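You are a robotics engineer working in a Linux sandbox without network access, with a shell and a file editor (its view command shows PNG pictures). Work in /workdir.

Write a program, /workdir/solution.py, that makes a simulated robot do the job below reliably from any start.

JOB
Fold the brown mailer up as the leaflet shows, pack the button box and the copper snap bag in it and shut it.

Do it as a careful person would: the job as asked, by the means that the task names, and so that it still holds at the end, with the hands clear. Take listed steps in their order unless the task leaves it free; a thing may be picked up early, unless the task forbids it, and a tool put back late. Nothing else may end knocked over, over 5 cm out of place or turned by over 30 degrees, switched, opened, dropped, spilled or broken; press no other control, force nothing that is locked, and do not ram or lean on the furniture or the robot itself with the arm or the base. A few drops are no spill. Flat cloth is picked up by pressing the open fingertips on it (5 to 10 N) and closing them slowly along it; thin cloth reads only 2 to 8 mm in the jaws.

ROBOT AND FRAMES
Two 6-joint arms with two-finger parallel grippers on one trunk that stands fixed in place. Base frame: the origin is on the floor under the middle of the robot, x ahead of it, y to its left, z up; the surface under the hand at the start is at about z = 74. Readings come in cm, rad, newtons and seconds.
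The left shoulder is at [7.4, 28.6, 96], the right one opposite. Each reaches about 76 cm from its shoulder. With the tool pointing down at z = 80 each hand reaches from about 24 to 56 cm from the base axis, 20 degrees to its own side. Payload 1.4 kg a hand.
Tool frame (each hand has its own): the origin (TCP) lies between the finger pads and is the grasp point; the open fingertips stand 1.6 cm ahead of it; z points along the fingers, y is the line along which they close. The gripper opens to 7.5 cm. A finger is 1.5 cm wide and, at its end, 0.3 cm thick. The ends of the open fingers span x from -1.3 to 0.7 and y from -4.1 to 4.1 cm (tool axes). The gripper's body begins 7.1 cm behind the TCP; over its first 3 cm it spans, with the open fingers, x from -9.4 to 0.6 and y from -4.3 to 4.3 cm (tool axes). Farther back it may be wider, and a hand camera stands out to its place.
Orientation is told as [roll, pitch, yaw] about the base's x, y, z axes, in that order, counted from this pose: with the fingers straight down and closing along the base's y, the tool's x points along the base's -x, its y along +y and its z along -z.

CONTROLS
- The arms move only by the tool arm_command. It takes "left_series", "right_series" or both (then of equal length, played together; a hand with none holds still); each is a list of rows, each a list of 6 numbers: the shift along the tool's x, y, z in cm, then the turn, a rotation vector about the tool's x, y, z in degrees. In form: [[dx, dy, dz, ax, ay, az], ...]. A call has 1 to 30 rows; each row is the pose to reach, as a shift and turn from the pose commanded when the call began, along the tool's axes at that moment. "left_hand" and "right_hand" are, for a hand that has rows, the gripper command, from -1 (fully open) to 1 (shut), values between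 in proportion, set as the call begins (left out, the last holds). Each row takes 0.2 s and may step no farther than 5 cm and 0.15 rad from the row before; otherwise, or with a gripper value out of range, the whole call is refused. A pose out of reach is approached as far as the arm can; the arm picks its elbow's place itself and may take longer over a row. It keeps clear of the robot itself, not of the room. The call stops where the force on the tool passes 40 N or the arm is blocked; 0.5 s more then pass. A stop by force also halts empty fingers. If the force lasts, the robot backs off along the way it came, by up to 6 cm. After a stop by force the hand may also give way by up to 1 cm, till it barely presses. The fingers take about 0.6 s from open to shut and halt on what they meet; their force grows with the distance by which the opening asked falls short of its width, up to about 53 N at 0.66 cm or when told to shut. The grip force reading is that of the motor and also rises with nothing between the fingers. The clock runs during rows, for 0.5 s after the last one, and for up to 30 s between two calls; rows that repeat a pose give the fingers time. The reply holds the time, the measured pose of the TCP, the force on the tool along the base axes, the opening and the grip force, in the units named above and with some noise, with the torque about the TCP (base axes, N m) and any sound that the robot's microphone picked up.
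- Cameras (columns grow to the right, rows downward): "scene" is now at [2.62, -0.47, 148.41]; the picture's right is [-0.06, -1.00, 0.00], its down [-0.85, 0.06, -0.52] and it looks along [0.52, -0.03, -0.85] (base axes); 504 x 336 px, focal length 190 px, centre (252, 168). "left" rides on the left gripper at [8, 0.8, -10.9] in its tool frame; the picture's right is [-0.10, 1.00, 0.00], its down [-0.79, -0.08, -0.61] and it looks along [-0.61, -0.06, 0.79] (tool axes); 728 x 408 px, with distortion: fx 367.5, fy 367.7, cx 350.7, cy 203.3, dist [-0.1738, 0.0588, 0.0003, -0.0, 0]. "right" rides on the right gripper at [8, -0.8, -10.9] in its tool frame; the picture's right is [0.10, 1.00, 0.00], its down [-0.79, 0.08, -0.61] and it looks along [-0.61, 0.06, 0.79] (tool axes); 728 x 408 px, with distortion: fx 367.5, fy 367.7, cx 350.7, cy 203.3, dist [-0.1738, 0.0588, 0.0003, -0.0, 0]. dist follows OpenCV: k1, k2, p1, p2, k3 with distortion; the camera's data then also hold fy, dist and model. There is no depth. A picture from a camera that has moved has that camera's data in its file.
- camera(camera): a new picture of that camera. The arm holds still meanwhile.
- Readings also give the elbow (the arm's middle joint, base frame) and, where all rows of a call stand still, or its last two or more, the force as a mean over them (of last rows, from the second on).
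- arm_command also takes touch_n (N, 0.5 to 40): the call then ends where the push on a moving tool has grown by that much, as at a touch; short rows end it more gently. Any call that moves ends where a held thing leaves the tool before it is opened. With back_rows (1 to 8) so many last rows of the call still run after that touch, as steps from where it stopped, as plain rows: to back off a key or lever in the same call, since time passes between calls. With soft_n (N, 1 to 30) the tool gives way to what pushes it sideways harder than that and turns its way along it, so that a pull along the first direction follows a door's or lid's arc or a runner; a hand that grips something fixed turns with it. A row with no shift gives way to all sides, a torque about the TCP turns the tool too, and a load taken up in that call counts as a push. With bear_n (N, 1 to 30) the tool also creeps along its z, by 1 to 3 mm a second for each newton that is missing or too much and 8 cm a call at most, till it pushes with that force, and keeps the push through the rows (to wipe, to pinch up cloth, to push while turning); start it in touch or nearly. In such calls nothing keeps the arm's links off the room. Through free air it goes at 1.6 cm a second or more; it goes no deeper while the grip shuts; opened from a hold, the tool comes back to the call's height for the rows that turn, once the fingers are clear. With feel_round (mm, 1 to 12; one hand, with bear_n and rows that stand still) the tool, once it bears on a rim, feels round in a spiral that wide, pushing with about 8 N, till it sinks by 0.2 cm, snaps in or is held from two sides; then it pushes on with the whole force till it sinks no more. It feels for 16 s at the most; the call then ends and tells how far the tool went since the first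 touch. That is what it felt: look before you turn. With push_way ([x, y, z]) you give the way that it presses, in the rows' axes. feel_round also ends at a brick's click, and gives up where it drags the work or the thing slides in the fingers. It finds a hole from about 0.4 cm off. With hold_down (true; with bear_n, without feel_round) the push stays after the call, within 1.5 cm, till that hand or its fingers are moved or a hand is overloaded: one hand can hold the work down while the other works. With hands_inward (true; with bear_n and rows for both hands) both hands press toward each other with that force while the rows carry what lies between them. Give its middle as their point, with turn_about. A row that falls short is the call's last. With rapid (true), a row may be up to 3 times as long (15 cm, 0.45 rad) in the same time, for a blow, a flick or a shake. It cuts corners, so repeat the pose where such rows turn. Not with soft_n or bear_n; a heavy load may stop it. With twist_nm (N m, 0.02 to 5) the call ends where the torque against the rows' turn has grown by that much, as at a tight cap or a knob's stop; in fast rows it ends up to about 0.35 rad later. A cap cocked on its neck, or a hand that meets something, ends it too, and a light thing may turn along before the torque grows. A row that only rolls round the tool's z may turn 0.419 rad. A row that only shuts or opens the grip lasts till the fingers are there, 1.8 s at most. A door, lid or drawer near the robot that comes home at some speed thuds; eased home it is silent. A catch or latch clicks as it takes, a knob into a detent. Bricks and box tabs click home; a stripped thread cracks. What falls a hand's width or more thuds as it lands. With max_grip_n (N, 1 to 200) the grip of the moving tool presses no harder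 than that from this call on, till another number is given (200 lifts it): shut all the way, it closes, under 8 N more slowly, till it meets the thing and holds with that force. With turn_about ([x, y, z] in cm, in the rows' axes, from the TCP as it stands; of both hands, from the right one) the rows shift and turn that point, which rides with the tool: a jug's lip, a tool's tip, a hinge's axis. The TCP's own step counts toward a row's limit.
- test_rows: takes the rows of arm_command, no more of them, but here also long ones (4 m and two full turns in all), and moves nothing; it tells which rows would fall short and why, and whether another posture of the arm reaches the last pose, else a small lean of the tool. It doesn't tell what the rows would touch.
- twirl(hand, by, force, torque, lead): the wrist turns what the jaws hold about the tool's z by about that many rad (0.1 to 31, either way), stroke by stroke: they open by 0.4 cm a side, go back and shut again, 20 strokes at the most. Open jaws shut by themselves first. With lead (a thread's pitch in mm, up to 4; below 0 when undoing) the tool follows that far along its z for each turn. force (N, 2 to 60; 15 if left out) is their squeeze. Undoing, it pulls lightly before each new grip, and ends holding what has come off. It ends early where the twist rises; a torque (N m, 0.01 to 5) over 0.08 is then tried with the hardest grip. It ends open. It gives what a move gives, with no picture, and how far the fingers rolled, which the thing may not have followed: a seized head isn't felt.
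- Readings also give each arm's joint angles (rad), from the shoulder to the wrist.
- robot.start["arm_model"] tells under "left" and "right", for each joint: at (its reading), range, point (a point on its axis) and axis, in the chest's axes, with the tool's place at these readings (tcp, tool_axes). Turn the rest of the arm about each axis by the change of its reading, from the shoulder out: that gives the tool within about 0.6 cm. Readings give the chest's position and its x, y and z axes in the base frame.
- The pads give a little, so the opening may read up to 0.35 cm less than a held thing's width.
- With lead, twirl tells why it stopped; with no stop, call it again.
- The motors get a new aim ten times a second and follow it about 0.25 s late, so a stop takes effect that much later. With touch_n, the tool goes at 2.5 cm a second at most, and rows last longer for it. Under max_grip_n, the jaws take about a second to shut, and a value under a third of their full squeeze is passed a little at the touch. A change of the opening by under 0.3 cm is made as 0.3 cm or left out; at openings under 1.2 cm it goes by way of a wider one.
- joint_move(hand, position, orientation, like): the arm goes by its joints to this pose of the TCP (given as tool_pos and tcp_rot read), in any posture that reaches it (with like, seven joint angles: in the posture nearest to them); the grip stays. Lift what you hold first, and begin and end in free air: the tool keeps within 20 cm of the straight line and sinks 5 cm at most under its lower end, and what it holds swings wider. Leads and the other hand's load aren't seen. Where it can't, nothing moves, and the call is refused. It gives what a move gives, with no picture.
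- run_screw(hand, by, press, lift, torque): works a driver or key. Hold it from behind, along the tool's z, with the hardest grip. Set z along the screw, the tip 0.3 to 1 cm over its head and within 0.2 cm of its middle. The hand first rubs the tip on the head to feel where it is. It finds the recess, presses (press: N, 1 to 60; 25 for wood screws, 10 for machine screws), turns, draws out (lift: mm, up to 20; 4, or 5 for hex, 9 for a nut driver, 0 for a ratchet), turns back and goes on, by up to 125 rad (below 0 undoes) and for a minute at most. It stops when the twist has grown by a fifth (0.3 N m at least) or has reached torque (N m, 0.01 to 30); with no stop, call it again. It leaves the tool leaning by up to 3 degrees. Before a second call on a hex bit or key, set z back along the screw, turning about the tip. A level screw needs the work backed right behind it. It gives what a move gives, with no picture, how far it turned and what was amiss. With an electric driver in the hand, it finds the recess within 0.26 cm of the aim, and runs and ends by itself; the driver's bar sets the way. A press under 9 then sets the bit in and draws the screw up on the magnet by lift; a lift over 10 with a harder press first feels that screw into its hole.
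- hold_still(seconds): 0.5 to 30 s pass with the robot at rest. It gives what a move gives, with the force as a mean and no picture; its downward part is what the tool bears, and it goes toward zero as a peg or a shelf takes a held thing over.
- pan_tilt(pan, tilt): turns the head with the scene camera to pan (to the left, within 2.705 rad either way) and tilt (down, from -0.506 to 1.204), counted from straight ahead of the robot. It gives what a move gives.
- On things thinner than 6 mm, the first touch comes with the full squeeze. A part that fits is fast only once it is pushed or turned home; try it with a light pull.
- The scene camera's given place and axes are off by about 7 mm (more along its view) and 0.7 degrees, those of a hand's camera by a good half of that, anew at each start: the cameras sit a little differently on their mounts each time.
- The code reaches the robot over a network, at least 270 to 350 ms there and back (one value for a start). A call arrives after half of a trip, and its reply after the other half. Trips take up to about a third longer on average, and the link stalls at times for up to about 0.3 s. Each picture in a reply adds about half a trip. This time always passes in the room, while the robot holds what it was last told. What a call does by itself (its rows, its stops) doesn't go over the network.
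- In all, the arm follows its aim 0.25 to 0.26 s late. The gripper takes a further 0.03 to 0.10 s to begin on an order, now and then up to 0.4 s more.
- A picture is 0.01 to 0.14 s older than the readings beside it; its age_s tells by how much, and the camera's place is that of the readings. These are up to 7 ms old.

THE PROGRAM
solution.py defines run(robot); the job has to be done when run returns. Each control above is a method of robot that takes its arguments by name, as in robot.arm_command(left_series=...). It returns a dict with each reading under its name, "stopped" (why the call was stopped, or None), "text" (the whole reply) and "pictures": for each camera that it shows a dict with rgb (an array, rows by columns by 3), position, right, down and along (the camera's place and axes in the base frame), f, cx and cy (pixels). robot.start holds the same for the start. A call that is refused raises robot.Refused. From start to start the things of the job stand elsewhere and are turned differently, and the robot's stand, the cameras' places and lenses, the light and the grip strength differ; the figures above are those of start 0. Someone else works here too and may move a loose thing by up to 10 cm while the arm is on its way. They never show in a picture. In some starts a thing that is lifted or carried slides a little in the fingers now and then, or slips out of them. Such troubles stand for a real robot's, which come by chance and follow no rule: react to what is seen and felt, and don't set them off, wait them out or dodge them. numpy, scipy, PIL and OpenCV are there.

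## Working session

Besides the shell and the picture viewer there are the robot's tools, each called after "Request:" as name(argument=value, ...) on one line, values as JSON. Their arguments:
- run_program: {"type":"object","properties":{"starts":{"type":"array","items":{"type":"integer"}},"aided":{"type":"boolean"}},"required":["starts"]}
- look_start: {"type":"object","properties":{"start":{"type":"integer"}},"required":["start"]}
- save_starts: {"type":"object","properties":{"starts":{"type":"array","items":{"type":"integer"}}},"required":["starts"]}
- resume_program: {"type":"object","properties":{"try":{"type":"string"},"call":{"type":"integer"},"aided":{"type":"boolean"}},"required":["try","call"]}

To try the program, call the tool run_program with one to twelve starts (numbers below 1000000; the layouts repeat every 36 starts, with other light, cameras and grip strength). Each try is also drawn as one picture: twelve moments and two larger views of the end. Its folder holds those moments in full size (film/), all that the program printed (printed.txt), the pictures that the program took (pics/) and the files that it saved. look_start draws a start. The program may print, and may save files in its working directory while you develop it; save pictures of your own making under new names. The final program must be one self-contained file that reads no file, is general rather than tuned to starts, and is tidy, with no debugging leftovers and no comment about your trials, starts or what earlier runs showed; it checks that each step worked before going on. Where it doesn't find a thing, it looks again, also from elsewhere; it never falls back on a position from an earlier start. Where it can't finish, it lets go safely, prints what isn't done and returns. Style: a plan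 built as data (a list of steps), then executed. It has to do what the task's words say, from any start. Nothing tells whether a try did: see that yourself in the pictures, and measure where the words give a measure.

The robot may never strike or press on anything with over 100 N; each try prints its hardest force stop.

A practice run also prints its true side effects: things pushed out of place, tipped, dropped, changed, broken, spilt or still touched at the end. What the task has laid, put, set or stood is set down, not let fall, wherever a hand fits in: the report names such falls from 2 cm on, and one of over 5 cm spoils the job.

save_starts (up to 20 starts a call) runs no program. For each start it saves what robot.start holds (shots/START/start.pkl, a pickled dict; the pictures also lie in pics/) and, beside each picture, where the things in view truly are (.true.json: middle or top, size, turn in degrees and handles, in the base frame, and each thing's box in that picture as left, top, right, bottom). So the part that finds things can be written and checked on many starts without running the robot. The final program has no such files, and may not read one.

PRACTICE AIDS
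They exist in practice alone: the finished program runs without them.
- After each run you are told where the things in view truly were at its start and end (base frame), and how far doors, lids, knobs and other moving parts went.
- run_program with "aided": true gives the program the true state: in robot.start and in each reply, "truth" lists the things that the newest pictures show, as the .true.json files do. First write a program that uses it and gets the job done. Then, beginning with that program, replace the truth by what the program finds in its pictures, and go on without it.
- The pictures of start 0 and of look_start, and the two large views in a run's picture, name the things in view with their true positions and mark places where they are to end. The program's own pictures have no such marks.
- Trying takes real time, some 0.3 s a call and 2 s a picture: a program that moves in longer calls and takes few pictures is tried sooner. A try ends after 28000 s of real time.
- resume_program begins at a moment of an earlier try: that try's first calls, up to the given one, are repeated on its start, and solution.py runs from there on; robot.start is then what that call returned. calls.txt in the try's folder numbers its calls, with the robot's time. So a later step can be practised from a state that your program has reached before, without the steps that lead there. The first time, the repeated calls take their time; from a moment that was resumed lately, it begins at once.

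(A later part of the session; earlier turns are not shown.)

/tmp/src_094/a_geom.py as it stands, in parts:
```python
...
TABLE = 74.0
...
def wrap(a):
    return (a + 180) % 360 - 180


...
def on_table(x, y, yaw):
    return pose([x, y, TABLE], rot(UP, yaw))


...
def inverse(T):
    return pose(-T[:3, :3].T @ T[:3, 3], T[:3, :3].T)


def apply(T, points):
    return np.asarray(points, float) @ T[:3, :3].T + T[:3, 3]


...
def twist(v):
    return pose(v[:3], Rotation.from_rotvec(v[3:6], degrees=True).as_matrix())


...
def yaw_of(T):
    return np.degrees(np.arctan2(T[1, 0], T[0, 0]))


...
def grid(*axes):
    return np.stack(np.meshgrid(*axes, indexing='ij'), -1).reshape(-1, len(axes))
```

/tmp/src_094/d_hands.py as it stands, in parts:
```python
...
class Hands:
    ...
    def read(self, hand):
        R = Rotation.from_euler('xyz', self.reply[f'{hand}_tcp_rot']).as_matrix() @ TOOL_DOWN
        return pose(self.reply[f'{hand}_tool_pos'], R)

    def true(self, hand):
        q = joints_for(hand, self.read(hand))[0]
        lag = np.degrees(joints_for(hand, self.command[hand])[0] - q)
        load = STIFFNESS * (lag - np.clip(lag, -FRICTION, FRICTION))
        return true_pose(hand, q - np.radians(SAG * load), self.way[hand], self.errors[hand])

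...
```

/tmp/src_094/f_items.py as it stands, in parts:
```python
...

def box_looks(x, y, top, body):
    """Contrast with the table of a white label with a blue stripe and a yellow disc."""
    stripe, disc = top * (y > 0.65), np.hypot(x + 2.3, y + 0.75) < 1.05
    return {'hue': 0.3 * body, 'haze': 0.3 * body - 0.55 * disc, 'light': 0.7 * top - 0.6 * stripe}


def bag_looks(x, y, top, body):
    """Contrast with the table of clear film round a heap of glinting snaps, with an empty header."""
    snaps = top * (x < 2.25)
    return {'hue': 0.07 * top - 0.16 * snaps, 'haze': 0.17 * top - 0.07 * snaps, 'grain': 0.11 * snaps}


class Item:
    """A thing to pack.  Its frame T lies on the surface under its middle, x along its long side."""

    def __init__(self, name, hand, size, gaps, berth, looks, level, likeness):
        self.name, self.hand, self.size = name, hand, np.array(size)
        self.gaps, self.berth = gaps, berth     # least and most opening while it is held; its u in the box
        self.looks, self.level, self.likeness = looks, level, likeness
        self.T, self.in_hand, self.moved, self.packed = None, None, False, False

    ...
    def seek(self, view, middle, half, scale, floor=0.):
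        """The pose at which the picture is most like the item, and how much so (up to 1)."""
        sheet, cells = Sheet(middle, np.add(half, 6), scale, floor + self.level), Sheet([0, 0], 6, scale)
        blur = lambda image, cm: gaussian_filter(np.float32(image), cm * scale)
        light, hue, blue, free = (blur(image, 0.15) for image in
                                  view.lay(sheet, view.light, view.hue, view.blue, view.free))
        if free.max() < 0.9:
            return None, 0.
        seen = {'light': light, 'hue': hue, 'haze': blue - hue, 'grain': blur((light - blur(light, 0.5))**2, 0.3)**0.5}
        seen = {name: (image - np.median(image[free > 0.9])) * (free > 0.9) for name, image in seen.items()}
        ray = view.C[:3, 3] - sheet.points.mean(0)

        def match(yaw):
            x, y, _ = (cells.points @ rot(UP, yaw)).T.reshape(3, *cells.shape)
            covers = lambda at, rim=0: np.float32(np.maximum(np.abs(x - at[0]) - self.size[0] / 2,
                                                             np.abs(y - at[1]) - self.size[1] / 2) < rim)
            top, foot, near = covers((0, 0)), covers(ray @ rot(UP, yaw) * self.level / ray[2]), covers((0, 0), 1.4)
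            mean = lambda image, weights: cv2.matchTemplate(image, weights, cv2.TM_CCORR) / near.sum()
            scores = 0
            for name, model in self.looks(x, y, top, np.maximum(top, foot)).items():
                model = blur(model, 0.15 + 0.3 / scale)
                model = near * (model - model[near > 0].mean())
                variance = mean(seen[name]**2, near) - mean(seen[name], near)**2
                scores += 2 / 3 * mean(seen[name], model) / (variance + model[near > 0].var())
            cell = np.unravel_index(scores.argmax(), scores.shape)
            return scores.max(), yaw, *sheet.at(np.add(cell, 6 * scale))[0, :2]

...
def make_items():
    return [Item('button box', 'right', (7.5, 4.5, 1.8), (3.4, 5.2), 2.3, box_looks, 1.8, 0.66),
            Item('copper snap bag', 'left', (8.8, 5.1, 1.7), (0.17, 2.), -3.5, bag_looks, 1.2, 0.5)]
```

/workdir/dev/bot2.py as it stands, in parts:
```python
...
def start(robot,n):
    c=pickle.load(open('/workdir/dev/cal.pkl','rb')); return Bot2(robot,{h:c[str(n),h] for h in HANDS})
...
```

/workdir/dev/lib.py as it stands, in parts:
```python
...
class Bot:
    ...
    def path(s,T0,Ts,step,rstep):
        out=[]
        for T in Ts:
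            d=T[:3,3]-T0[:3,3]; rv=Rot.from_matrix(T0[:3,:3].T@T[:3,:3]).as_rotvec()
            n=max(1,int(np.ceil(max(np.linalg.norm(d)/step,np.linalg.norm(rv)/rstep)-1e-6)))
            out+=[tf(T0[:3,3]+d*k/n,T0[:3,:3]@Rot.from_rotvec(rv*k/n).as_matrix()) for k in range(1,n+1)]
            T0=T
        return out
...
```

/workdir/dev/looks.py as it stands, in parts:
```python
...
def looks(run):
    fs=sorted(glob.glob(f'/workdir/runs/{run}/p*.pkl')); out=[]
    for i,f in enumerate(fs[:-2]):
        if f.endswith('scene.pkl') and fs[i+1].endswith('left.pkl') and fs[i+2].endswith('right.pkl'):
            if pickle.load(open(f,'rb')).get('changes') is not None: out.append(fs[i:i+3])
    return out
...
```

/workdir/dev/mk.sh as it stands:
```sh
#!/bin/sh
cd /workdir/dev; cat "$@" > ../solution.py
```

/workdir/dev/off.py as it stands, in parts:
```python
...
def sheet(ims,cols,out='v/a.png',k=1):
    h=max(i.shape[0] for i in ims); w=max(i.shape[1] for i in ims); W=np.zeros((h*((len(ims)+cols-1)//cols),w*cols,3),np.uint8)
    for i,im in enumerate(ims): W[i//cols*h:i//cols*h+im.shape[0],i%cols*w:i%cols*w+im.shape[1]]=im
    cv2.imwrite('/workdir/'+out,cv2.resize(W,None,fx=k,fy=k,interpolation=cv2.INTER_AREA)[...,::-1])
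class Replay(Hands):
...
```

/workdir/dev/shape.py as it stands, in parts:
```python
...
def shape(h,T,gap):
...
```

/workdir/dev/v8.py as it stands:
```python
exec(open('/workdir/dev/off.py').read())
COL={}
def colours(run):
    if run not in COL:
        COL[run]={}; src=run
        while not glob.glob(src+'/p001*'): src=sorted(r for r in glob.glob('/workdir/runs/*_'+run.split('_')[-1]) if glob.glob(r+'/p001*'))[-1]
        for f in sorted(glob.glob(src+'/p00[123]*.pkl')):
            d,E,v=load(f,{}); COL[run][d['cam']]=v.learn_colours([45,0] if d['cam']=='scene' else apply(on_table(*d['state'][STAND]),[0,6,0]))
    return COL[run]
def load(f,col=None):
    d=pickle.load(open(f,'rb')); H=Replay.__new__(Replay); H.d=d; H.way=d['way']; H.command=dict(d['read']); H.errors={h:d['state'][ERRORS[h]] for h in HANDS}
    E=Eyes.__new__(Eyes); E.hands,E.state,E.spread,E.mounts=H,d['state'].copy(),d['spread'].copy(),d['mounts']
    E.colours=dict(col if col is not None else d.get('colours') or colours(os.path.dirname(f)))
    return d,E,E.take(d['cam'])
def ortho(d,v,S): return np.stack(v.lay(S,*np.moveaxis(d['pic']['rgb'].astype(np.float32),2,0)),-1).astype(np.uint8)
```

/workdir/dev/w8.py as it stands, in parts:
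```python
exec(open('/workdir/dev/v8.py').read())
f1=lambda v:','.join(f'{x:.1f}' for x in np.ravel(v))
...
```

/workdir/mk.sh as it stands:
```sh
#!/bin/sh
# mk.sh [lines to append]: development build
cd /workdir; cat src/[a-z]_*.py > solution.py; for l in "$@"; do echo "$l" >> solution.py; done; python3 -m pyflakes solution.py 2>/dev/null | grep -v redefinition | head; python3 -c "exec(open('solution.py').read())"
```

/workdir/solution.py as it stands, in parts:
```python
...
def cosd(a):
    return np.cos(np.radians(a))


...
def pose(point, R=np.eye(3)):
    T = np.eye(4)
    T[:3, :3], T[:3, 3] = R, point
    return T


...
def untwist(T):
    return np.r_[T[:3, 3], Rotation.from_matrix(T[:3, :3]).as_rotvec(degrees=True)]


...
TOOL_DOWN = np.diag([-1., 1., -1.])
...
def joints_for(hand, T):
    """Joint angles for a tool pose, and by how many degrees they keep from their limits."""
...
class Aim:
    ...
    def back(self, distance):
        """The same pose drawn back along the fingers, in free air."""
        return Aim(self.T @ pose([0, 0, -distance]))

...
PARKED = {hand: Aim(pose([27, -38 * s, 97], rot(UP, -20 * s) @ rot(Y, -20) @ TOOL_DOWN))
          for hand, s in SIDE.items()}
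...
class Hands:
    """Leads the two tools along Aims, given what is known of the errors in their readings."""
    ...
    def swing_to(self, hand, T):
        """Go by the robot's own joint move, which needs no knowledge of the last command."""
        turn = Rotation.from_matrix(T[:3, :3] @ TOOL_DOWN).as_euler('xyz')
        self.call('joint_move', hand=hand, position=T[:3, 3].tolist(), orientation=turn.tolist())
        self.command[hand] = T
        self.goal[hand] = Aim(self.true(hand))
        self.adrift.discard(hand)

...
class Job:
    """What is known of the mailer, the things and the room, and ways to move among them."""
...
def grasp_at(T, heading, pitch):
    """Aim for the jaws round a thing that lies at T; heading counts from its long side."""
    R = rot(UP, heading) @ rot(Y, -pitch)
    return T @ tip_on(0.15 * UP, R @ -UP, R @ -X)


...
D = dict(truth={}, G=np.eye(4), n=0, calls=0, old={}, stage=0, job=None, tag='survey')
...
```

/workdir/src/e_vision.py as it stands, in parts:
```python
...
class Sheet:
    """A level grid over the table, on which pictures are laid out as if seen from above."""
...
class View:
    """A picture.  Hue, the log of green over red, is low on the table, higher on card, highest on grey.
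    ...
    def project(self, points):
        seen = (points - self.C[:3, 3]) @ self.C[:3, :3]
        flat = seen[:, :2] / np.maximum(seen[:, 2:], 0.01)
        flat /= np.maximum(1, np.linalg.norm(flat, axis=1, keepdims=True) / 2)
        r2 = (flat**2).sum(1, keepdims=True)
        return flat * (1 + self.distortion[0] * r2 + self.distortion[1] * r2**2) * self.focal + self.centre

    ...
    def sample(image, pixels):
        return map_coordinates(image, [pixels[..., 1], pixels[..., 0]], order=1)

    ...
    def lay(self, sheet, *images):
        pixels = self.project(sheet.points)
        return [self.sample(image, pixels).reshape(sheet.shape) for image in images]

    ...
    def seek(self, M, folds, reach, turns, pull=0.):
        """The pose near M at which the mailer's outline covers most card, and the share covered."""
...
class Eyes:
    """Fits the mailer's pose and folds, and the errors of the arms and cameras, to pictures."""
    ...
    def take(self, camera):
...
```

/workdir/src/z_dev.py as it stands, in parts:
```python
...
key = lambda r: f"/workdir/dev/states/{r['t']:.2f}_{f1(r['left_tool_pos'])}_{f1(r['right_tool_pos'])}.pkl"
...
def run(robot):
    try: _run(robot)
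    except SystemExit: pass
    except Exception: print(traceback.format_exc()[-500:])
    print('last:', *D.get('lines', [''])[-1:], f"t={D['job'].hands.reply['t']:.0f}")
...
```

View /workdir/v/a.png

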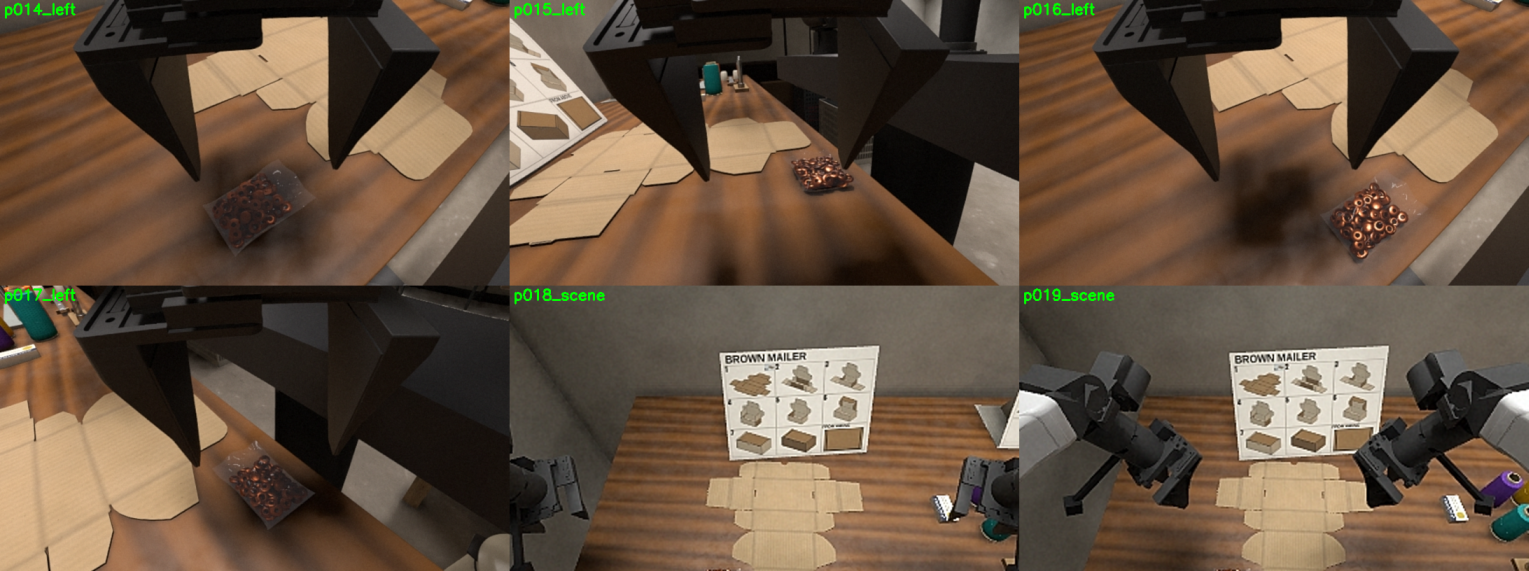

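```bash
cd /workdir && cat > dev/w14.py <<'E'
# collect item pictures with truth
exec(open('/workdir/dev/v8.py').read())
out=[]
for f in sorted(glob.glob('/workdir/runs/0[6-9]*/p*.pkl')):
    d=pickle.load(open(f,'rb'))
    if d.get('changes') is not None and 'pack' not in d['tag'] or 'G' not in d or 'state' not in d: continue
    if not (d['tag'].startswith(('move','pack','lay the b','lay the c')) and d.get('changes') is None or f.endswith('p001_scene.pkl')): continue
    for n in ('button box','copper snap bag'):
        t=d['truth'].get(n)
        if not t or 'yaw' not in t or t['centre'][2]>75.05: continue
        T=d['G']@on_table(*t['centre'][:2],t['yaw']+90*('bag' in n))
        if d['cam']=='scene' or n in d['tag']: out.append((f,n,T))
pickle.dump(out,open('/tmp/items.pkl','wb')); import collections
print(collections.Counter((n,f.split('_')[-1][:-4]) for f,n,T in out))
E
python3 dev/w14.py; cat > dev/w15.py <<'E'
exec(open('/workdir/dev/v8.py').read())
L=[x for x in pickle.load(open('/tmp/items.pkl','rb')) if 'bag' in x[1] and 'scene' not in x[0]]; ims=[]; it=make_items()[1]; seen=set()
for f,n,T in L:
    d,E,v=load(f,{}); key=(f.split('/')[-2][4:],*(v.C[:3,3]/3).round())
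    dist=np.linalg.norm(v.C[:3,3]-T[:3,3]); px=v.project(T[None,:3,3])[0]
    if key in seen or not(20<px[0]<700 and 10<px[1]<400): continue
    seen.add(key); S=Sheet([0,0],(8,6),12,1.2); S.points=apply(T,S.points-[0,0,TABLE])
    im=ortho(d,v,S); P,sc=it.seek(v,T[:3,3],5,6); o=inverse(T)@P
    im=np.ascontiguousarray(im); cv2.putText(im,f'{sc:.2f} {o[0,3]:.1f},{o[1,3]:.1f},{yaw_of(o):.0f}',(1,12),0,.42,(0,255,0),1); cv2.putText(im,f'{key[0][5:]} {dist:.0f}',(1,188),0,.42,(0,255,0),1); ims.append(im)
print(len(ims)); sheet(ims[-66:],11)
E
python3 dev/w15.py
```

```text
Counter({('copper snap bag', 'left'): 86, ('copper snap bag', 'scene'): 70, ('button box', 'scene'): 68, ('button box', 'right'): 45, ('copper snap bag', 'right'): 20})
33
```

View /workdir/v/a.png

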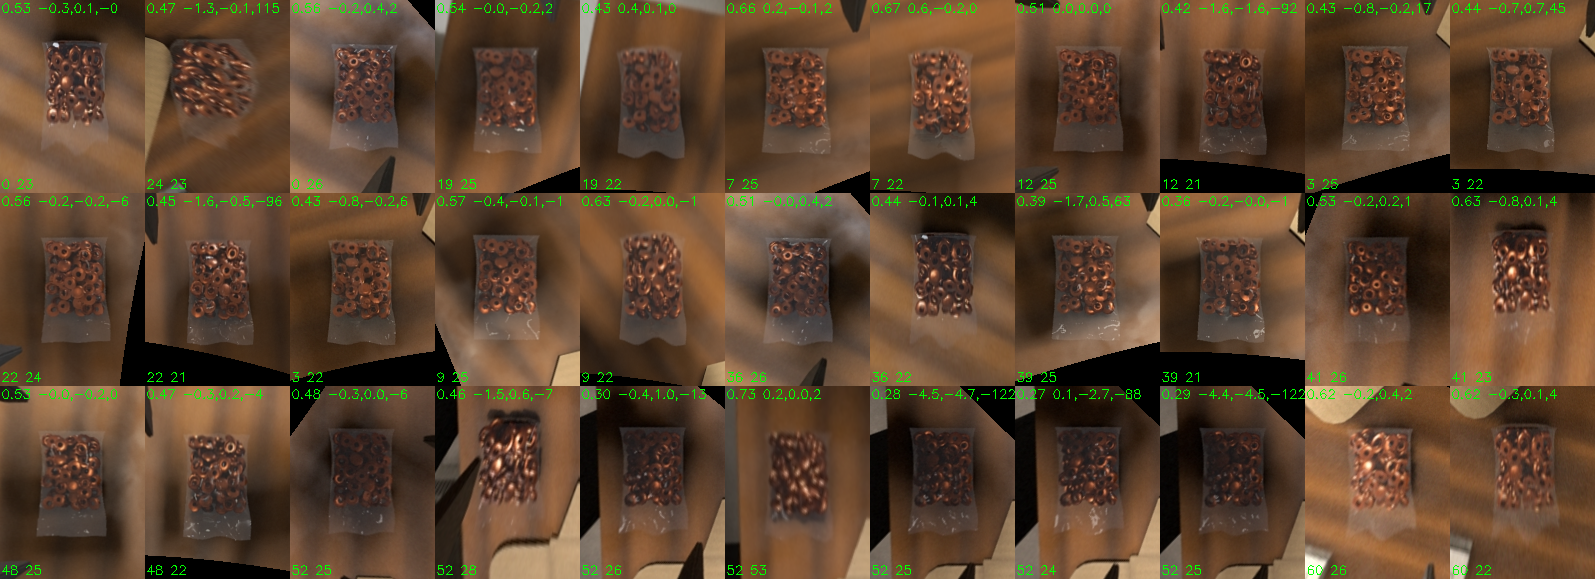

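```bash
cd /workdir && cat > dev/w16.py <<'E'
exec(open('/workdir/dev/v8.py').read())
import json
# cache of views: (name, item, view, true pose)
out=[]; seen=set()
for f,n,T in pickle.load(open('/tmp/items.pkl','rb')):
    d,E,v=load(f,{}); run=f.split('/')[-2]; key=(n,run[4:],v.camera,*(v.C[:3,3]/3).round(),*(T[:2,3]/2).round()); px=v.project(T[None,:3,3])[0]
    if key in seen or not(20<px[0]<v.hue.shape[1]-20 and 10<px[1]<v.hue.shape[0]-10) or v.sample(v.free,px[None])[0]<.5 or run.startswith('075_start24'): continue
    if v.camera=='scene' and np.abs(d['state'][36:42]).max()==0:      # before calibration: take the fitted errors of a later picture
        g=sorted(glob.glob(os.path.dirname(f)+'/p*.pkl'))
        if len(g)<12: continue
        d2=pickle.load(open(g[11],'rb')); v.C=v.given@twist(d2['state'][36:42])
        if np.allclose(d['G'],np.eye(4)): T=d2['G']@T
    seen.add(key); out.append((run[9:]+' '+f[-13:-4].split('/')[-1],n,d['pic'],v.camera,v.C,np.packbits(v.free>.5),T))
for s in range(36):
    st=pickle.load(open(f'shots/{s}/start.pkl','rb')); H=Replay(st); E=Eyes(H)
    H.call=lambda c,camera:dict(pictures=st['pictures']); H.gap=lambda h:7.5
    TT={t['name']:t for f in sorted(glob.glob(f'shots/{s}/pics/*.true.json')) for t in json.load(open(f))['things']}
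    for cam in ('scene','left','right'):
      v=E.take(cam)
      for n in ('button box','copper snap bag'):
        t=TT[n]; T=on_table(*t['centre'][:2],t['yaw']+90*('bag' in n)); px=v.project(apply(T,[[0,0,0],[4,2,0],[4,-2,0],[-4,2,0],[-4,-2,0]]))
        if (px>5).all() and (px<np.array(v.hue.shape[::-1])-5).all() and v.sample(v.free,px).min()>.5 and (T[:3,3]-v.C[:3,3])@v.C[:3,2]>5: out.append((f'S{s} {cam}',n,st['pictures'][cam],cam,v.C,np.packbits(v.free>.5),T))
pickle.dump(out,open('/tmp/views.pkl','wb')); import collections; print(collections.Counter((x[1],x[3],x[0][0]=='S') for x in out))
E
python3 dev/w16.py; cat > dev/w17.py <<'E'
exec(open('/workdir/dev/off.py').read())
def views(item,cams):
    for name,n,pic,cam,C,free,T in pickle.load(open('/tmp/views.pkl','rb')):
        if item in n and cam in cams:
            v=View(cam,pic); v.C=C; v.free=np.unpackbits(free)[:v.hue.size].reshape(v.hue.shape).astype(np.float32); yield name,v,pic,T
if __name__=='__main__':
  rows=[]; cams=sys.argv[1].split(','); sc=int(sys.argv[2])
  for name,v,pic,T in list(views('bag',cams))[eval(sys.argv[3])]:
    S=Sheet([0,0],(8,6),sc,1.2); S.points=apply(T,S.points-[0,0,TABLE]); blur=lambda i,cm:gaussian_filter(i,cm*sc)
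    rgb=np.stack(v.lay(S,*np.moveaxis(pic['rgb'].astype(np.float32),2,0)),-1); light,hue,blue=v.lay(S,v.light,v.hue,v.blue)
    red=blur(light-hue*0,.08); gx,gy=np.gradient(red,1/sc); a,b,c=(blur(i,.3) for i in (gx*gx,gy*gy,gx*gy)); lam=np.sqrt(np.maximum((a+b)/2-np.hypot((a-b)/2,c),0))
    g=lambda i,k,o=0:np.dstack([np.clip(o+i*k,0,255)]*3); m=lambda i:blur(i,.15)-np.median(i)
    im=np.vstack([rgb*1.3,g(lam,500),g(m(hue),600,128),g(m(blue-hue),600,128),g(m(blue-2*hue),500,128)]).clip(0,255).astype(np.uint8); rows.append(cv2.resize(im,None,fx=7/sc,fy=7/sc))
  sheet(rows,18)
E
python3 dev/w17.py left,right 7 "slice(0,36)"
```

```text
Counter({('button box', 'right', False): 42, ('copper snap bag', 'left', False): 33, ('button box', 'scene', True): 27, ('copper snap bag', 'scene', True): 26, ('copper snap bag', 'scene', False): 19, ('button box', 'scene', False): 18, ('copper snap bag', 'left', True): 14, ('button box', 'right', True): 12, ('button box', 'left', True): 9, ('copper snap bag', 'right', True): 8, ('copper snap bag', 'right', False): 1})
```

View /workdir/v/a.png

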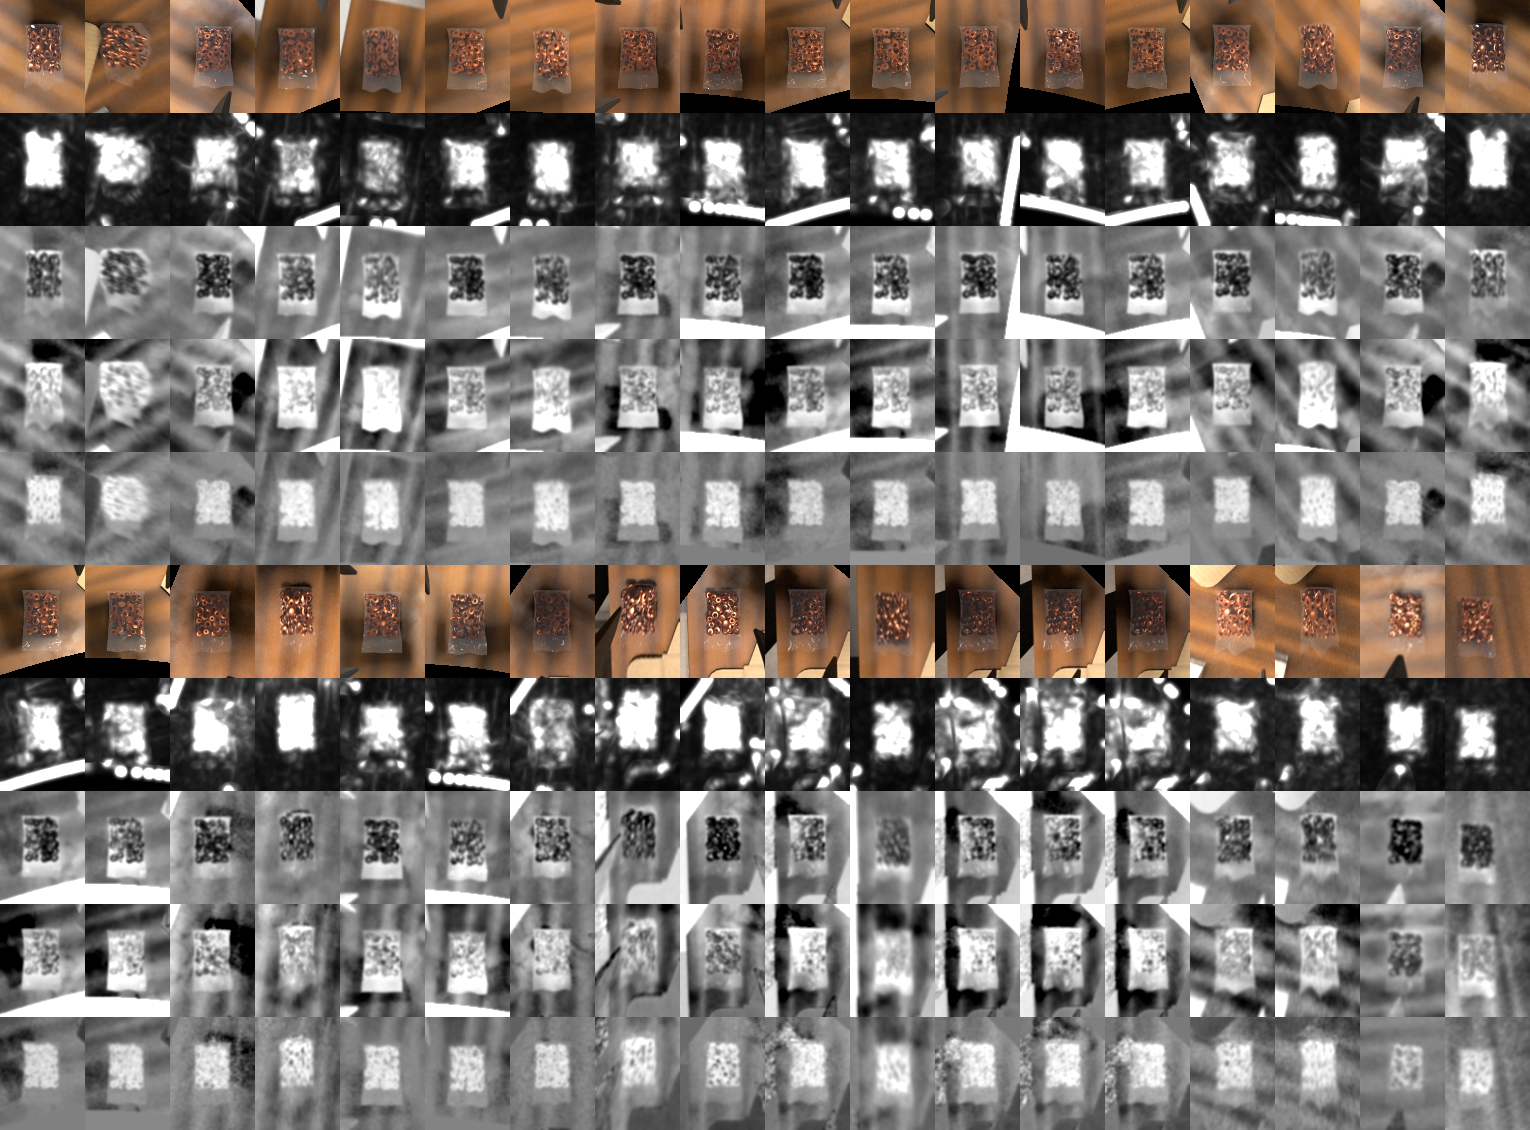

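```bash
cd /workdir && cat > dev/w18.py <<'E'
exec(open('/workdir/dev/w17.py').read().split("if __name__")[0])
it=make_items()['bag' in sys.argv[1]]; rng=np.random.default_rng(1)
for cams,near in ((('left','right'),1),(('left','right'),0),(('scene',),0)):
    R=[]; F=[]
    for name,v,pic,T in views(sys.argv[1],cams):
        dist=np.linalg.norm(v.C[:3,3]-T[:3,3])
        if near and (dist>36 or name[0]=='S') or not near and cams[0]=='left' and dist<=36 and name[0]!='S': continue
        P,sc=it.seek(v,T[:3,3]+np.r_[rng.uniform(-2,2,2),0],5,6) if near else it.seek(v,[48,0],[30,62],2)
        o=inverse(T)@P; a=yaw_of(o); a=wrap(2*a)/2 if 'box' in sys.argv[1] else a; e=np.array([o[0,3],o[1,3],a]); R.append([*e,sc])
        if (abs(e)>([.6,.6,8] if near else [2.5,2.5,25])).any() or sc<it.likeness: print('  ',name,f'{dist:.0f}',e,f'{sc:.2f}')
        if not near or len(sys.argv)>2:
            px=v.project(apply(T,grid([-5,5],[-3.5,3.5],[0,2]))); cv2.fillConvexPoly(v.free,cv2.convexHull(px.astype(np.int32)),0)
            P,sc=it.seek(v,T[:3,3],5,6) if near else it.seek(v,[48,0],[30,62],2); F.append(sc)
    R=np.array(R); print(cams,len(R),'bias',np.median(R,0),'90%',np.percentile(abs(R[:,:3]),90,0),'score',np.percentile(R[:,3],[0,10,50]),'false',np.percentile(F or [0],[50,90,100]))
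E
export OMP_NUM_THREADS=1 OPENBLAS_NUM_THREADS=1; (python3 dev/w18.py box > /tmp/a.txt &  
python3 - <<'E'
import time; time.sleep(3)
p='src/f_items.py'; s=open(p).read()
s=s.replace('''    """Contrast with the table of clear film round a heap of glinting snaps, with an empty header."""
    snaps = top * (x < 2.25)
    return {'hue': 0.07 * top - 0.16 * snaps, 'haze': 0.17 * top - 0.07 * snaps, 'grain': 0.11 * snaps}''','''    """Contrast with the table of clear film round a heap of snaps, with an empty header."""
    snaps, header = (top + body) / 2 * (x < 2.2), top * (x >= 2.2)
    return {'copper': 0.2 * snaps + 0.04 * header, 'hue': 0.08 * header - 0.1 * snaps}''')
s=s.replace("""'grain': blur((light - blur(light, 0.5))**2, 0.3)**0.5}""","""'copper': blue - 2 * hue}""")
s=s.replace("""            scores = 0
            for name, model in self.looks(x, y, top, np.maximum(top, foot)).items():""","""            scores, shares = 0, {'copper': 0.75, 'hue': 0.25} if 'bag' in self.name else dict.fromkeys(seen, 1 / 3)
            for name, model in self.looks(x, y, top, np.maximum(top, foot)).items():""")
s=s.replace("scores += 2 / 3 * mean","scores += 2 * shares[name] * mean")
open(p,'w').write(s)
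E
python3 dev/w18.py bag; wait); cat /tmp/a.txt
```

```text
   24 p015_left 23 [ -1.15  -1.43 -91.8 ] 0.72
   7 p070_left 22 [ 0.75 -0.11  0.05] 0.85
   52 p015_left 28 [ 2.31  1.31 16.89] 0.67
   52 p016_left 26 [ -2.21   0.03 179.89] 0.81
   52 p022_left 25 [ -2.13   0.52 172.89] 0.63
   52 p082_left 25 [ -2.05   0.7  170.89] 0.61
('left', 'right') 33 bias [0.19 0.05 1.86 0.8 ] 90% [ 1.87  0.46 76.82] score [0.61 0.67 0.8 ] false [0. 0. 0.]
   S7 right 62 [2.63 5.09 4.  ] 0.81
   S8 right 59 [-0.37 -5.98 -3.  ] 0.78
   S21 right 62 [  0.71   0.33 179.  ] 0.78
   S22 left 38 [-3.01  1.14  3.  ] 0.80
   S23 right 53 [-3.57 -2.74  3.  ] 0.77
   S32 right 66 [4.48 2.45 5.  ] 0.77
('left', 'right') 23 bias [ 0.3  -0.37  0.    0.8 ] 90% [2.93 2.68 6.8 ] score [0.73 0.76 0.8 ] false [0.63 0.68 0.71]
   31 001_scene 96 [ -2.19  -0.66 -91.45] 0.75
   41 001_scene 90 [  9.39 -20.26  84.71] 0.66
   S21 scene 96 [-17.97  45.45 -38.  ] 0.67
   S32 scene 96 [ 1.73  0.22 56.  ] 0.65
('scene',) 45 bias [0.02 0.14 2.   0.82] 90% [ 1.67  1.4  14.2 ] score [0.63 0.67 0.82] false [0.62 0.65 0.68]
   7 055_right 24 [ 0.79  0.31 -8.95] 0.65
   48 059_right 24 [-1.92  0.16  0.01] 0.80
('left', 'right') 42 bias [ 0.02  0.1  -0.14  0.84] 90% [0.52 0.31 1.98] score [0.65 0.78 0.84] false [0. 0. 0.]
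   S0 left 61 [ 2.56  4.19 -3.  ] 0.79
   S9 left 59 [-4.72  0.73 -6.  ] 0.80
   S10 left 64 [-0.62  5.49  3.  ] 0.81
   S12 left 60 [ 4.18 -8.36 -8.  ] 0.70
   S14 left 64 [-4.45  0.24 -0.  ] 0.83
   S17 left 53 [ 3.13  1.75 -1.  ] 0.77
   S18 left 58 [ 3.89 -1.59 -5.  ] 0.82
   S26 right 52 [ 1.9  -2.85 -3.  ] 0.76
('left', 'right') 21 bias [-0.4   0.43 -0.    0.76] 90% [4.18 4.19 7.  ] score [0.67 0.71 0.76] false [0.62 0.68 0.7 ]
   52 001_scene 96 [22.71 54.3  85.89] 0.52
   52 012_scene 96 [  0.35   1.26 -10.11] 0.59
   S31 scene 93 [-2.96 -0.26  7.  ] 0.89
('scene',) 45 bias [-0.03 -0.07 -1.    0.87] 90% [1.76 1.6  5.84] score [0.52 0.83 0.87] false [0.52 0.58 0.63]
```

```bash
cd /workdir && cat > dev/w19.py <<'E'
exec(open('/workdir/dev/w17.py').read().split("if __name__")[0])
it=make_items()[1]; ims=[]
for name,v,pic,T in views('bag',('scene',)):
    if name in ('31 001_scene','41 001_scene','S21 scene','S32 scene','52 001_scene','36 001_scene'):
        P,sc=it.seek(v,[48,0],[30,62],2); im=pic['rgb'].copy(); c=np.dstack([np.clip(128+500*(v.blue-2*v.hue-np.median(v.blue-2*v.hue)),0,255).astype(np.uint8)]*3)
        px=v.project(apply(T,grid([-5,5],[-3.5,3.5],[0,2]))); cv2.fillConvexPoly(v.free,cv2.convexHull(px.astype(np.int32)),0); F,fs=it.seek(v,[48,0],[30,62],2)
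        for I in (im,c):
          for Q,col in ((T,(0,255,0)),(F,(255,0,0))): cv2.polylines(I,[v.project(apply(Q,[[-6,-4,0],[6,-4,0],[6,4,0],[-6,4,0]])).astype(np.int32)],True,col)
        ims+=[np.vstack([im[60:300],c[60:300]])]; print(name,sc,fs)
sheet(ims,3)
E
python3 dev/w19.py
```

```text
31 001_scene 0.74680984 0.6226603
36 001_scene 0.6323803 0.62655073
41 001_scene 0.6577635 0.6577635
52 001_scene 0.70784986 0.5578252
S21 scene 0.6668297 0.6668296
S32 scene 0.65288407 0.62771654
```

View /workdir/v/a.png

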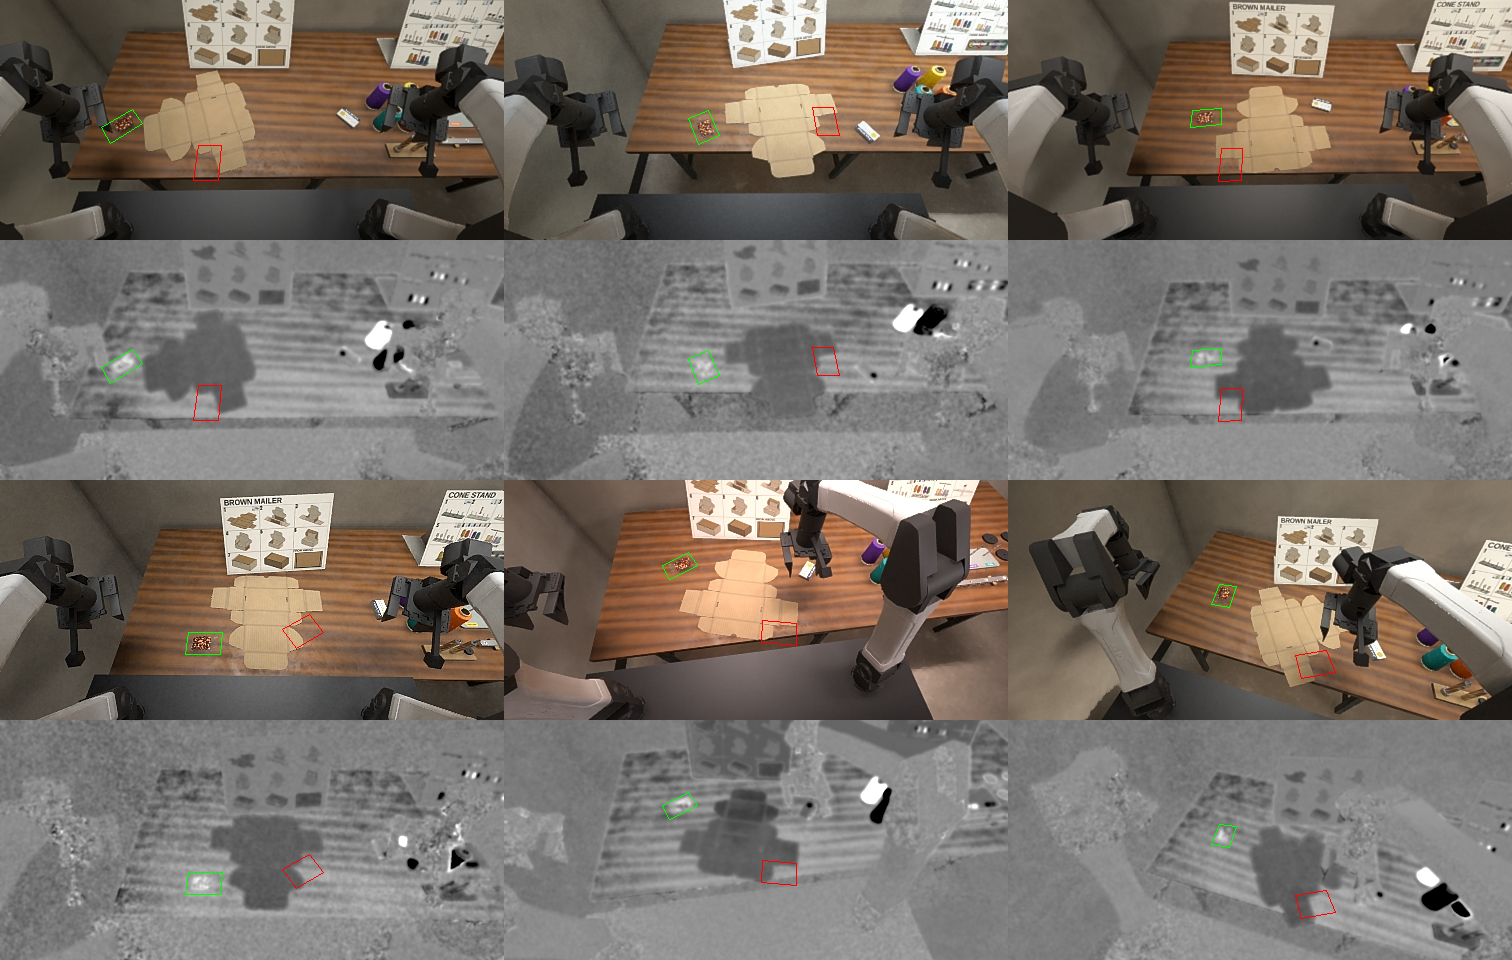

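```bash
cd /workdir && python3 - <<'E'
p='src/f_items.py'; s=open(p).read()
a=s.index('def box_looks'); b=s.index('class Item:')
s=s[:a]+'''def box_looks(x, y, top, body):
    """A white label with a blue stripe and a yellow disc: each feature's weight and contrast with the table."""
    stripe, disc = top * (y > 0.65), np.hypot(x + 2.3, y + 0.75) < 1.05
    return {'hue': (0.34, 0.3 * body), 'haze': (0.33, 0.3 * body - 0.55 * disc), 'light': (0.33, 0.7 * top - 0.6 * stripe)}


def bag_looks(x, y, top, body):
    """Clear film round a heap of glinting snaps, with an empty header."""
    snaps, header = (top + body) / 2 * (x < 2.2), top * (x >= 2.2)
    return {'copper': (W[0], 0.16 * snaps + 0.04 * header), 'film': (W[1], 0.08 * header - 0.1 * snaps),
            'grain': (W[2], 0.11 * snaps)}
W = eval(__import__('os').environ.get('W', '.55,.25,.2'))


'''+s[b:]
s=s.replace("""        seen = {'light': light, 'hue': hue, 'haze': blue - hue, 'copper': blue - 2 * hue}
        seen = {name: (image - np.median(image[free > 0.9])) * (free > 0.9) for name, image in seen.items()}
""","""        free, grain = free > 0.9, blur((light - blur(light, 0.5))**2, 0.3)**0.5
        contrast = lambda image, *limits: np.clip(image - np.median(image[free]), *limits or (-9, 9)) * free
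        seen = {'light': contrast(light), 'hue': contrast(hue), 'haze': contrast(blue - hue), 'grain': contrast(grain, 0, 0.15),
                'copper': contrast(blue - 2 * hue, -0.03, 0.4), 'film': contrast(hue, -0.3, 0.15) * (np.abs(contrast(light)) < 9)}
""")
s=s.replace("""            scores, shares = 0, {'copper': 0.75, 'hue': 0.25} if 'bag' in self.name else dict.fromkeys(seen, 1 / 3)
            for name, model in""","""            scores = 0
            for name, (weight, model) in""").replace("2 * shares[name] * mean","2 * weight * mean")
open(p,'w').write(s)
E
export OMP_NUM_THREADS=1 OPENBLAS_NUM_THREADS=1; sed -i 's/if near else \[2.5,2.5,25\]/if near else [2.5,2.5,25] if cams[0]=="scene" else [9,9,25]/' dev/w18.py; (W=.55,.25,.2 python3 dev/w18.py bag 1 > /tmp/a.txt & W=.45,.4,.15 python3 dev/w18.py bag 1; wait); echo; cat /tmp/a.txt
```

```text
   24 p015_left 23 [ -1.19  -1.66 -91.8 ] 0.67
   7 p070_left 22 [ 0.75 -0.11  0.05] 0.77
   52 p015_left 28 [ 2.81  1.33 14.89] 0.58
   52 p016_left 26 [ -2.21   0.03 179.89] 0.77
   52 p017_left 26 [ -0.58  -2.42 -88.11] 0.45
   52 p022_left 25 [ -1.87  -2.31 -99.11] 0.44
   52 p027_left 24 [ -0.65  -2.18 -88.11] 0.49
   52 p082_left 25 [ -1.79  -2.3  -99.11] 0.45
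('left', 'right') 33 bias [0.02 0.03 0.05 0.69] 90% [ 1.67  2.08 91.06] score [0.44 0.5  0.69] false [0.26 0.4  0.42]
   S1 left 44 [ -2.01   0.8  173.  ] 0.73
   S21 right 62 [  0.71   0.33 179.  ] 0.70
('left', 'right') 23 bias [ 0.3  -0.37  1.    0.74] 90% [ 2.89  2.7  10.6 ] score [0.7  0.72 0.74] false [0.55 0.59 0.6 ]
('scene',) 45 bias [-0.01  0.08  1.39  0.82] 90% [1.24 1.04 8.85] score [0.67 0.73 0.82] false [0.52 0.56 0.61]

   24 p015_left 23 [ -1.15  -1.43 -77.8 ] 0.68
   7 p070_left 22 [ 0.75 -0.11  0.05] 0.79
   52 p015_left 28 [ -2.69   1.31 166.89] 0.58
   52 p016_left 26 [ -2.21   0.03 179.89] 0.79
   52 p022_left 25 [-0.28 -0.09 14.89] 0.48
   52 p082_left 25 [-0.36 -0.08 20.89] 0.48
('left', 'right') 33 bias [ 0.1  -0.05  1.39  0.71] 90% [ 0.71  0.25 19.69] score [0.48 0.54 0.71] false [0.21 0.34 0.39]
   S1 left 44 [ -2.01   0.8  173.  ] 0.76
   S21 right 62 [  0.71   0.33 179.  ] 0.75
('left', 'right') 23 bias [ 0.3  -0.48 -1.    0.77] 90% [ 2.93  2.68 10.2 ] score [0.72 0.75 0.77] false [0.51 0.58 0.64]
   31 001_scene 96 [-1.61  1.5  74.55] 0.78
('scene',) 45 bias [0.01 0.07 1.   0.83] 90% [1.28 1.14 8.85] score [0.67 0.74 0.83] false [0.49 0.54 0.59]
```

```bash
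cd /workdir && python3 - <<'E'
p='src/f_items.py'; s=open(p).read()
s=s.replace("(W[0],","(0.6,").replace("(W[1],","(0.22,").replace("(W[2],","(0.18,").replace("W = eval(__import__('os').environ.get('W', '.55,.25,.2'))\n","")
s=s.replace(" * (np.abs(contrast(light)) < 9)}","}")
s=s.replace("""            return scores.max(), yaw,""","""            doubt = 0 if self.T is None else 0.03 * (1 - cosd(yaw - yaw_of(self.T)))
            return scores.max() - doubt, yaw,""")
s=s.replace("bag_looks, 1.2, 0.5)","bag_looks, 1.2, 0.63)")
open(p,'w').write(s)
E
cat > dev/x6.py <<'E'
def run(robot):
    H = Hands(robot); D['job'] = Job(robot); hand = 'left'
    H.swing_to(hand, pose([30, 20, 90], TOOL_DOWN)); H.swing_to('right', PARKED['right'].T); out = []
    rng = np.random.default_rng(0); n = 0
    while n < 260:
        x, y, heading, pitch = rng.uniform(17, 27), rng.uniform(0, 40), rng.uniform(-150, 150), rng.uniform(-30, 45)
        T = grasp_at(on_table(x, y, 0), heading, pitch).back(rng.choice([0, 0, 7])).T
        if joints_for(hand, T)[1] < 3: continue
        n += 1
        r = robot.test_rows(left_series=[untwist(inverse(H.command[hand]) @ T).tolist()]); out.append((T, r['text']))
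    pickle.dump(out, open('near.pkl', 'wb'))
E
./mk.sh; cat dev/x6.py >> solution.py
```

```text
(no output)
```

Request:
run_program(starts=[52], aided=true)

```text
start 52: the program ran to its end; ended at 87 s after 262 calls; force stops 0; side effects: none; picture: runs/096_start52/film.png
truly, at the start (base frame, cm): brown mailer middle [47.3, -5.1, 74.1], turned 88.0 degrees; button box middle [42.5, -48.0, 74.9], turned 4.0 degrees; brown mailer inside top [46.9, -5.0, 74.3], turned 88.0 degrees; copper snap bag middle [29.1, 17.0, 74.9], turned 180.0 degrees; knurled mast rod middle [26.5, -61.0, 81.0], turned -90.0 degrees; plain mast rod middle [26.5, -66.5, 81.0], turned -90.0 degrees; teal thread cone middle [36.5, -59.2, 79.6], turned 120.0 degrees; orange thread cone middle [36.5, -68.5, 79.6], turned -20.0 degrees; brown mailer right lid wing middle [31.4, 5.4, 74.1], turned to 0.0 degrees (shut 90.0, open 0.0); peg block middle [26.5, -66.0, 75.2], turned -90.0 degrees; brown mailer tuck flap middle [23.4, -4.3, 74.1], turned to -0.0 degrees (shut 90.0, open 0.0); brown mailer lid middle [31.1, -4.5, 74.1], turned to -0.0 degrees (shut 90.0, open 0.0); black thumb nut middle [26.5, -71.5, 76.1], turned -90.0 degrees; purple thread cone middle [46.0, -59.2, 79.6], turned 50.0 degrees; brown mailer right back ear middle [39.6, 5.9, 74.1], turned to 0.0 degrees (shut 90.0, open 0.0); brown mailer back wall middle [39.1, -4.8, 74.1], turned to -0.0 degrees (shut 90.0, open 0.0)
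truly, at the end (base frame, cm): brown mailer middle [47.3, -5.1, 74.1], turned 88.0 degrees; button box middle [42.5, -48.0, 74.9], turned 4.0 degrees; brown mailer inside top [46.9, -5.0, 74.3], turned 88.0 degrees; copper snap bag middle [29.1, 17.0, 74.9], turned 180.0 degrees; brown mailer right lid wing middle [31.4, 5.4, 74.1], turned to 0.0 degrees (shut 90.0, open 0.0); brown mailer right back ear middle [39.6, 5.9, 74.1], turned to 0.0 degrees (shut 90.0, open 0.0); brown mailer right inner wall middle [47.9, 13.5, 74.1], turned to -0.0 degrees (shut 90.0, open 0.0); brown mailer right wall top middle [47.8, 10.2, 74.1], turned to -0.0 degrees (shut 90.0, open 0.0); brown mailer right outer wall middle [47.7, 6.8, 74.1], turned to -0.0 degrees (shut 90.0, open 0.0); knurled mast rod middle [26.5, -61.0, 81.0], turned -90.0 degrees; teal thread cone middle [36.5, -59.2, 79.6], turned 120.0 degrees; brown mailer lid middle [31.1, -4.5, 74.1], turned to -0.0 degrees (shut 90.0, open 0.0); brown mailer tuck flap middle [23.4, -4.3, 74.1], turned to -0.0 degrees (shut 90.0, open 0.0); brown mailer back wall middle [39.1, -4.8, 74.1], turned to -0.0 degrees (shut 90.0, open 0.0); brown mailer left lid wing middle [30.8, -14.5, 74.1], turned to 0.0 degrees (shut 90.0, open 0.0); brown mailer left inner wall middle [46.7, -23.6, 74.1], turned to -0.0 degrees (shut 90.0, open 0.0)
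truly, parts that move: brown mailer right lid wing turns from 90 (shut) to 0 (open) degrees: 0 at the start, 0 to 0 on the way, 0 at the end; brown mailer tuck flap turns from 90 (shut) to 0 (open) degrees: -0 at the start, -0 to -0 on the way, -0 at the end; brown mailer lid turns from 90 (shut) to 0 (open) degrees: -0 at the start, -0 to -0 on the way, -0 at the end; brown mailer right back ear turns from 90 (shut) to 0 (open) degrees: 0 at the start, 0 to 0 on the way, 0 at the end; brown mailer back wall turns from 90 (shut) to 0 (open) degrees: -0 at the start, -0 to -0 on the way, -0 at the end; brown mailer right inner wall turns from 90 (shut) to 0 (open) degrees: -0 at the start, -0 to -0 on the way, -0 at the end; brown mailer right wall top turns from 90 (shut) to 0 (open) degrees: -0 at the start, -0 to -0 on the way, -0 at the end; brown mailer right outer wall turns from 90 (shut) to 0 (open) degrees: -0 at the start, -0 to -0 on the way, -0 at the end
```

```bash
cd /workdir && python3 - <<'E'
exec(open('/workdir/dev/off.py').read())
import collections
L=pickle.load(open(glob.glob('runs/096*/near.pkl')[0],'rb'))
for k,n in collections.Counter(re.sub(r'[-\d.]+','#',t)[:260] for T,t in L).most_common(8): print(n,k)
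E
```

```text
113 every row is in reach
77 left hand would fall short: row # (row #: the arm would meet the robot's body; short by # cm and # rad; no clear posture reaches the last pose from here; it does with the tool turned by [#, #, #] rad about the base axes)
69 left hand would fall short: row # (row #: the arm would meet the robot's body; short by # cm and # rad; no clear posture reaches the last pose from here)
1 left hand would fall short: row # (row #: the arm would meet the robot's body; short by # cm and # rad; another posture of the arm reaches the last pose)
```

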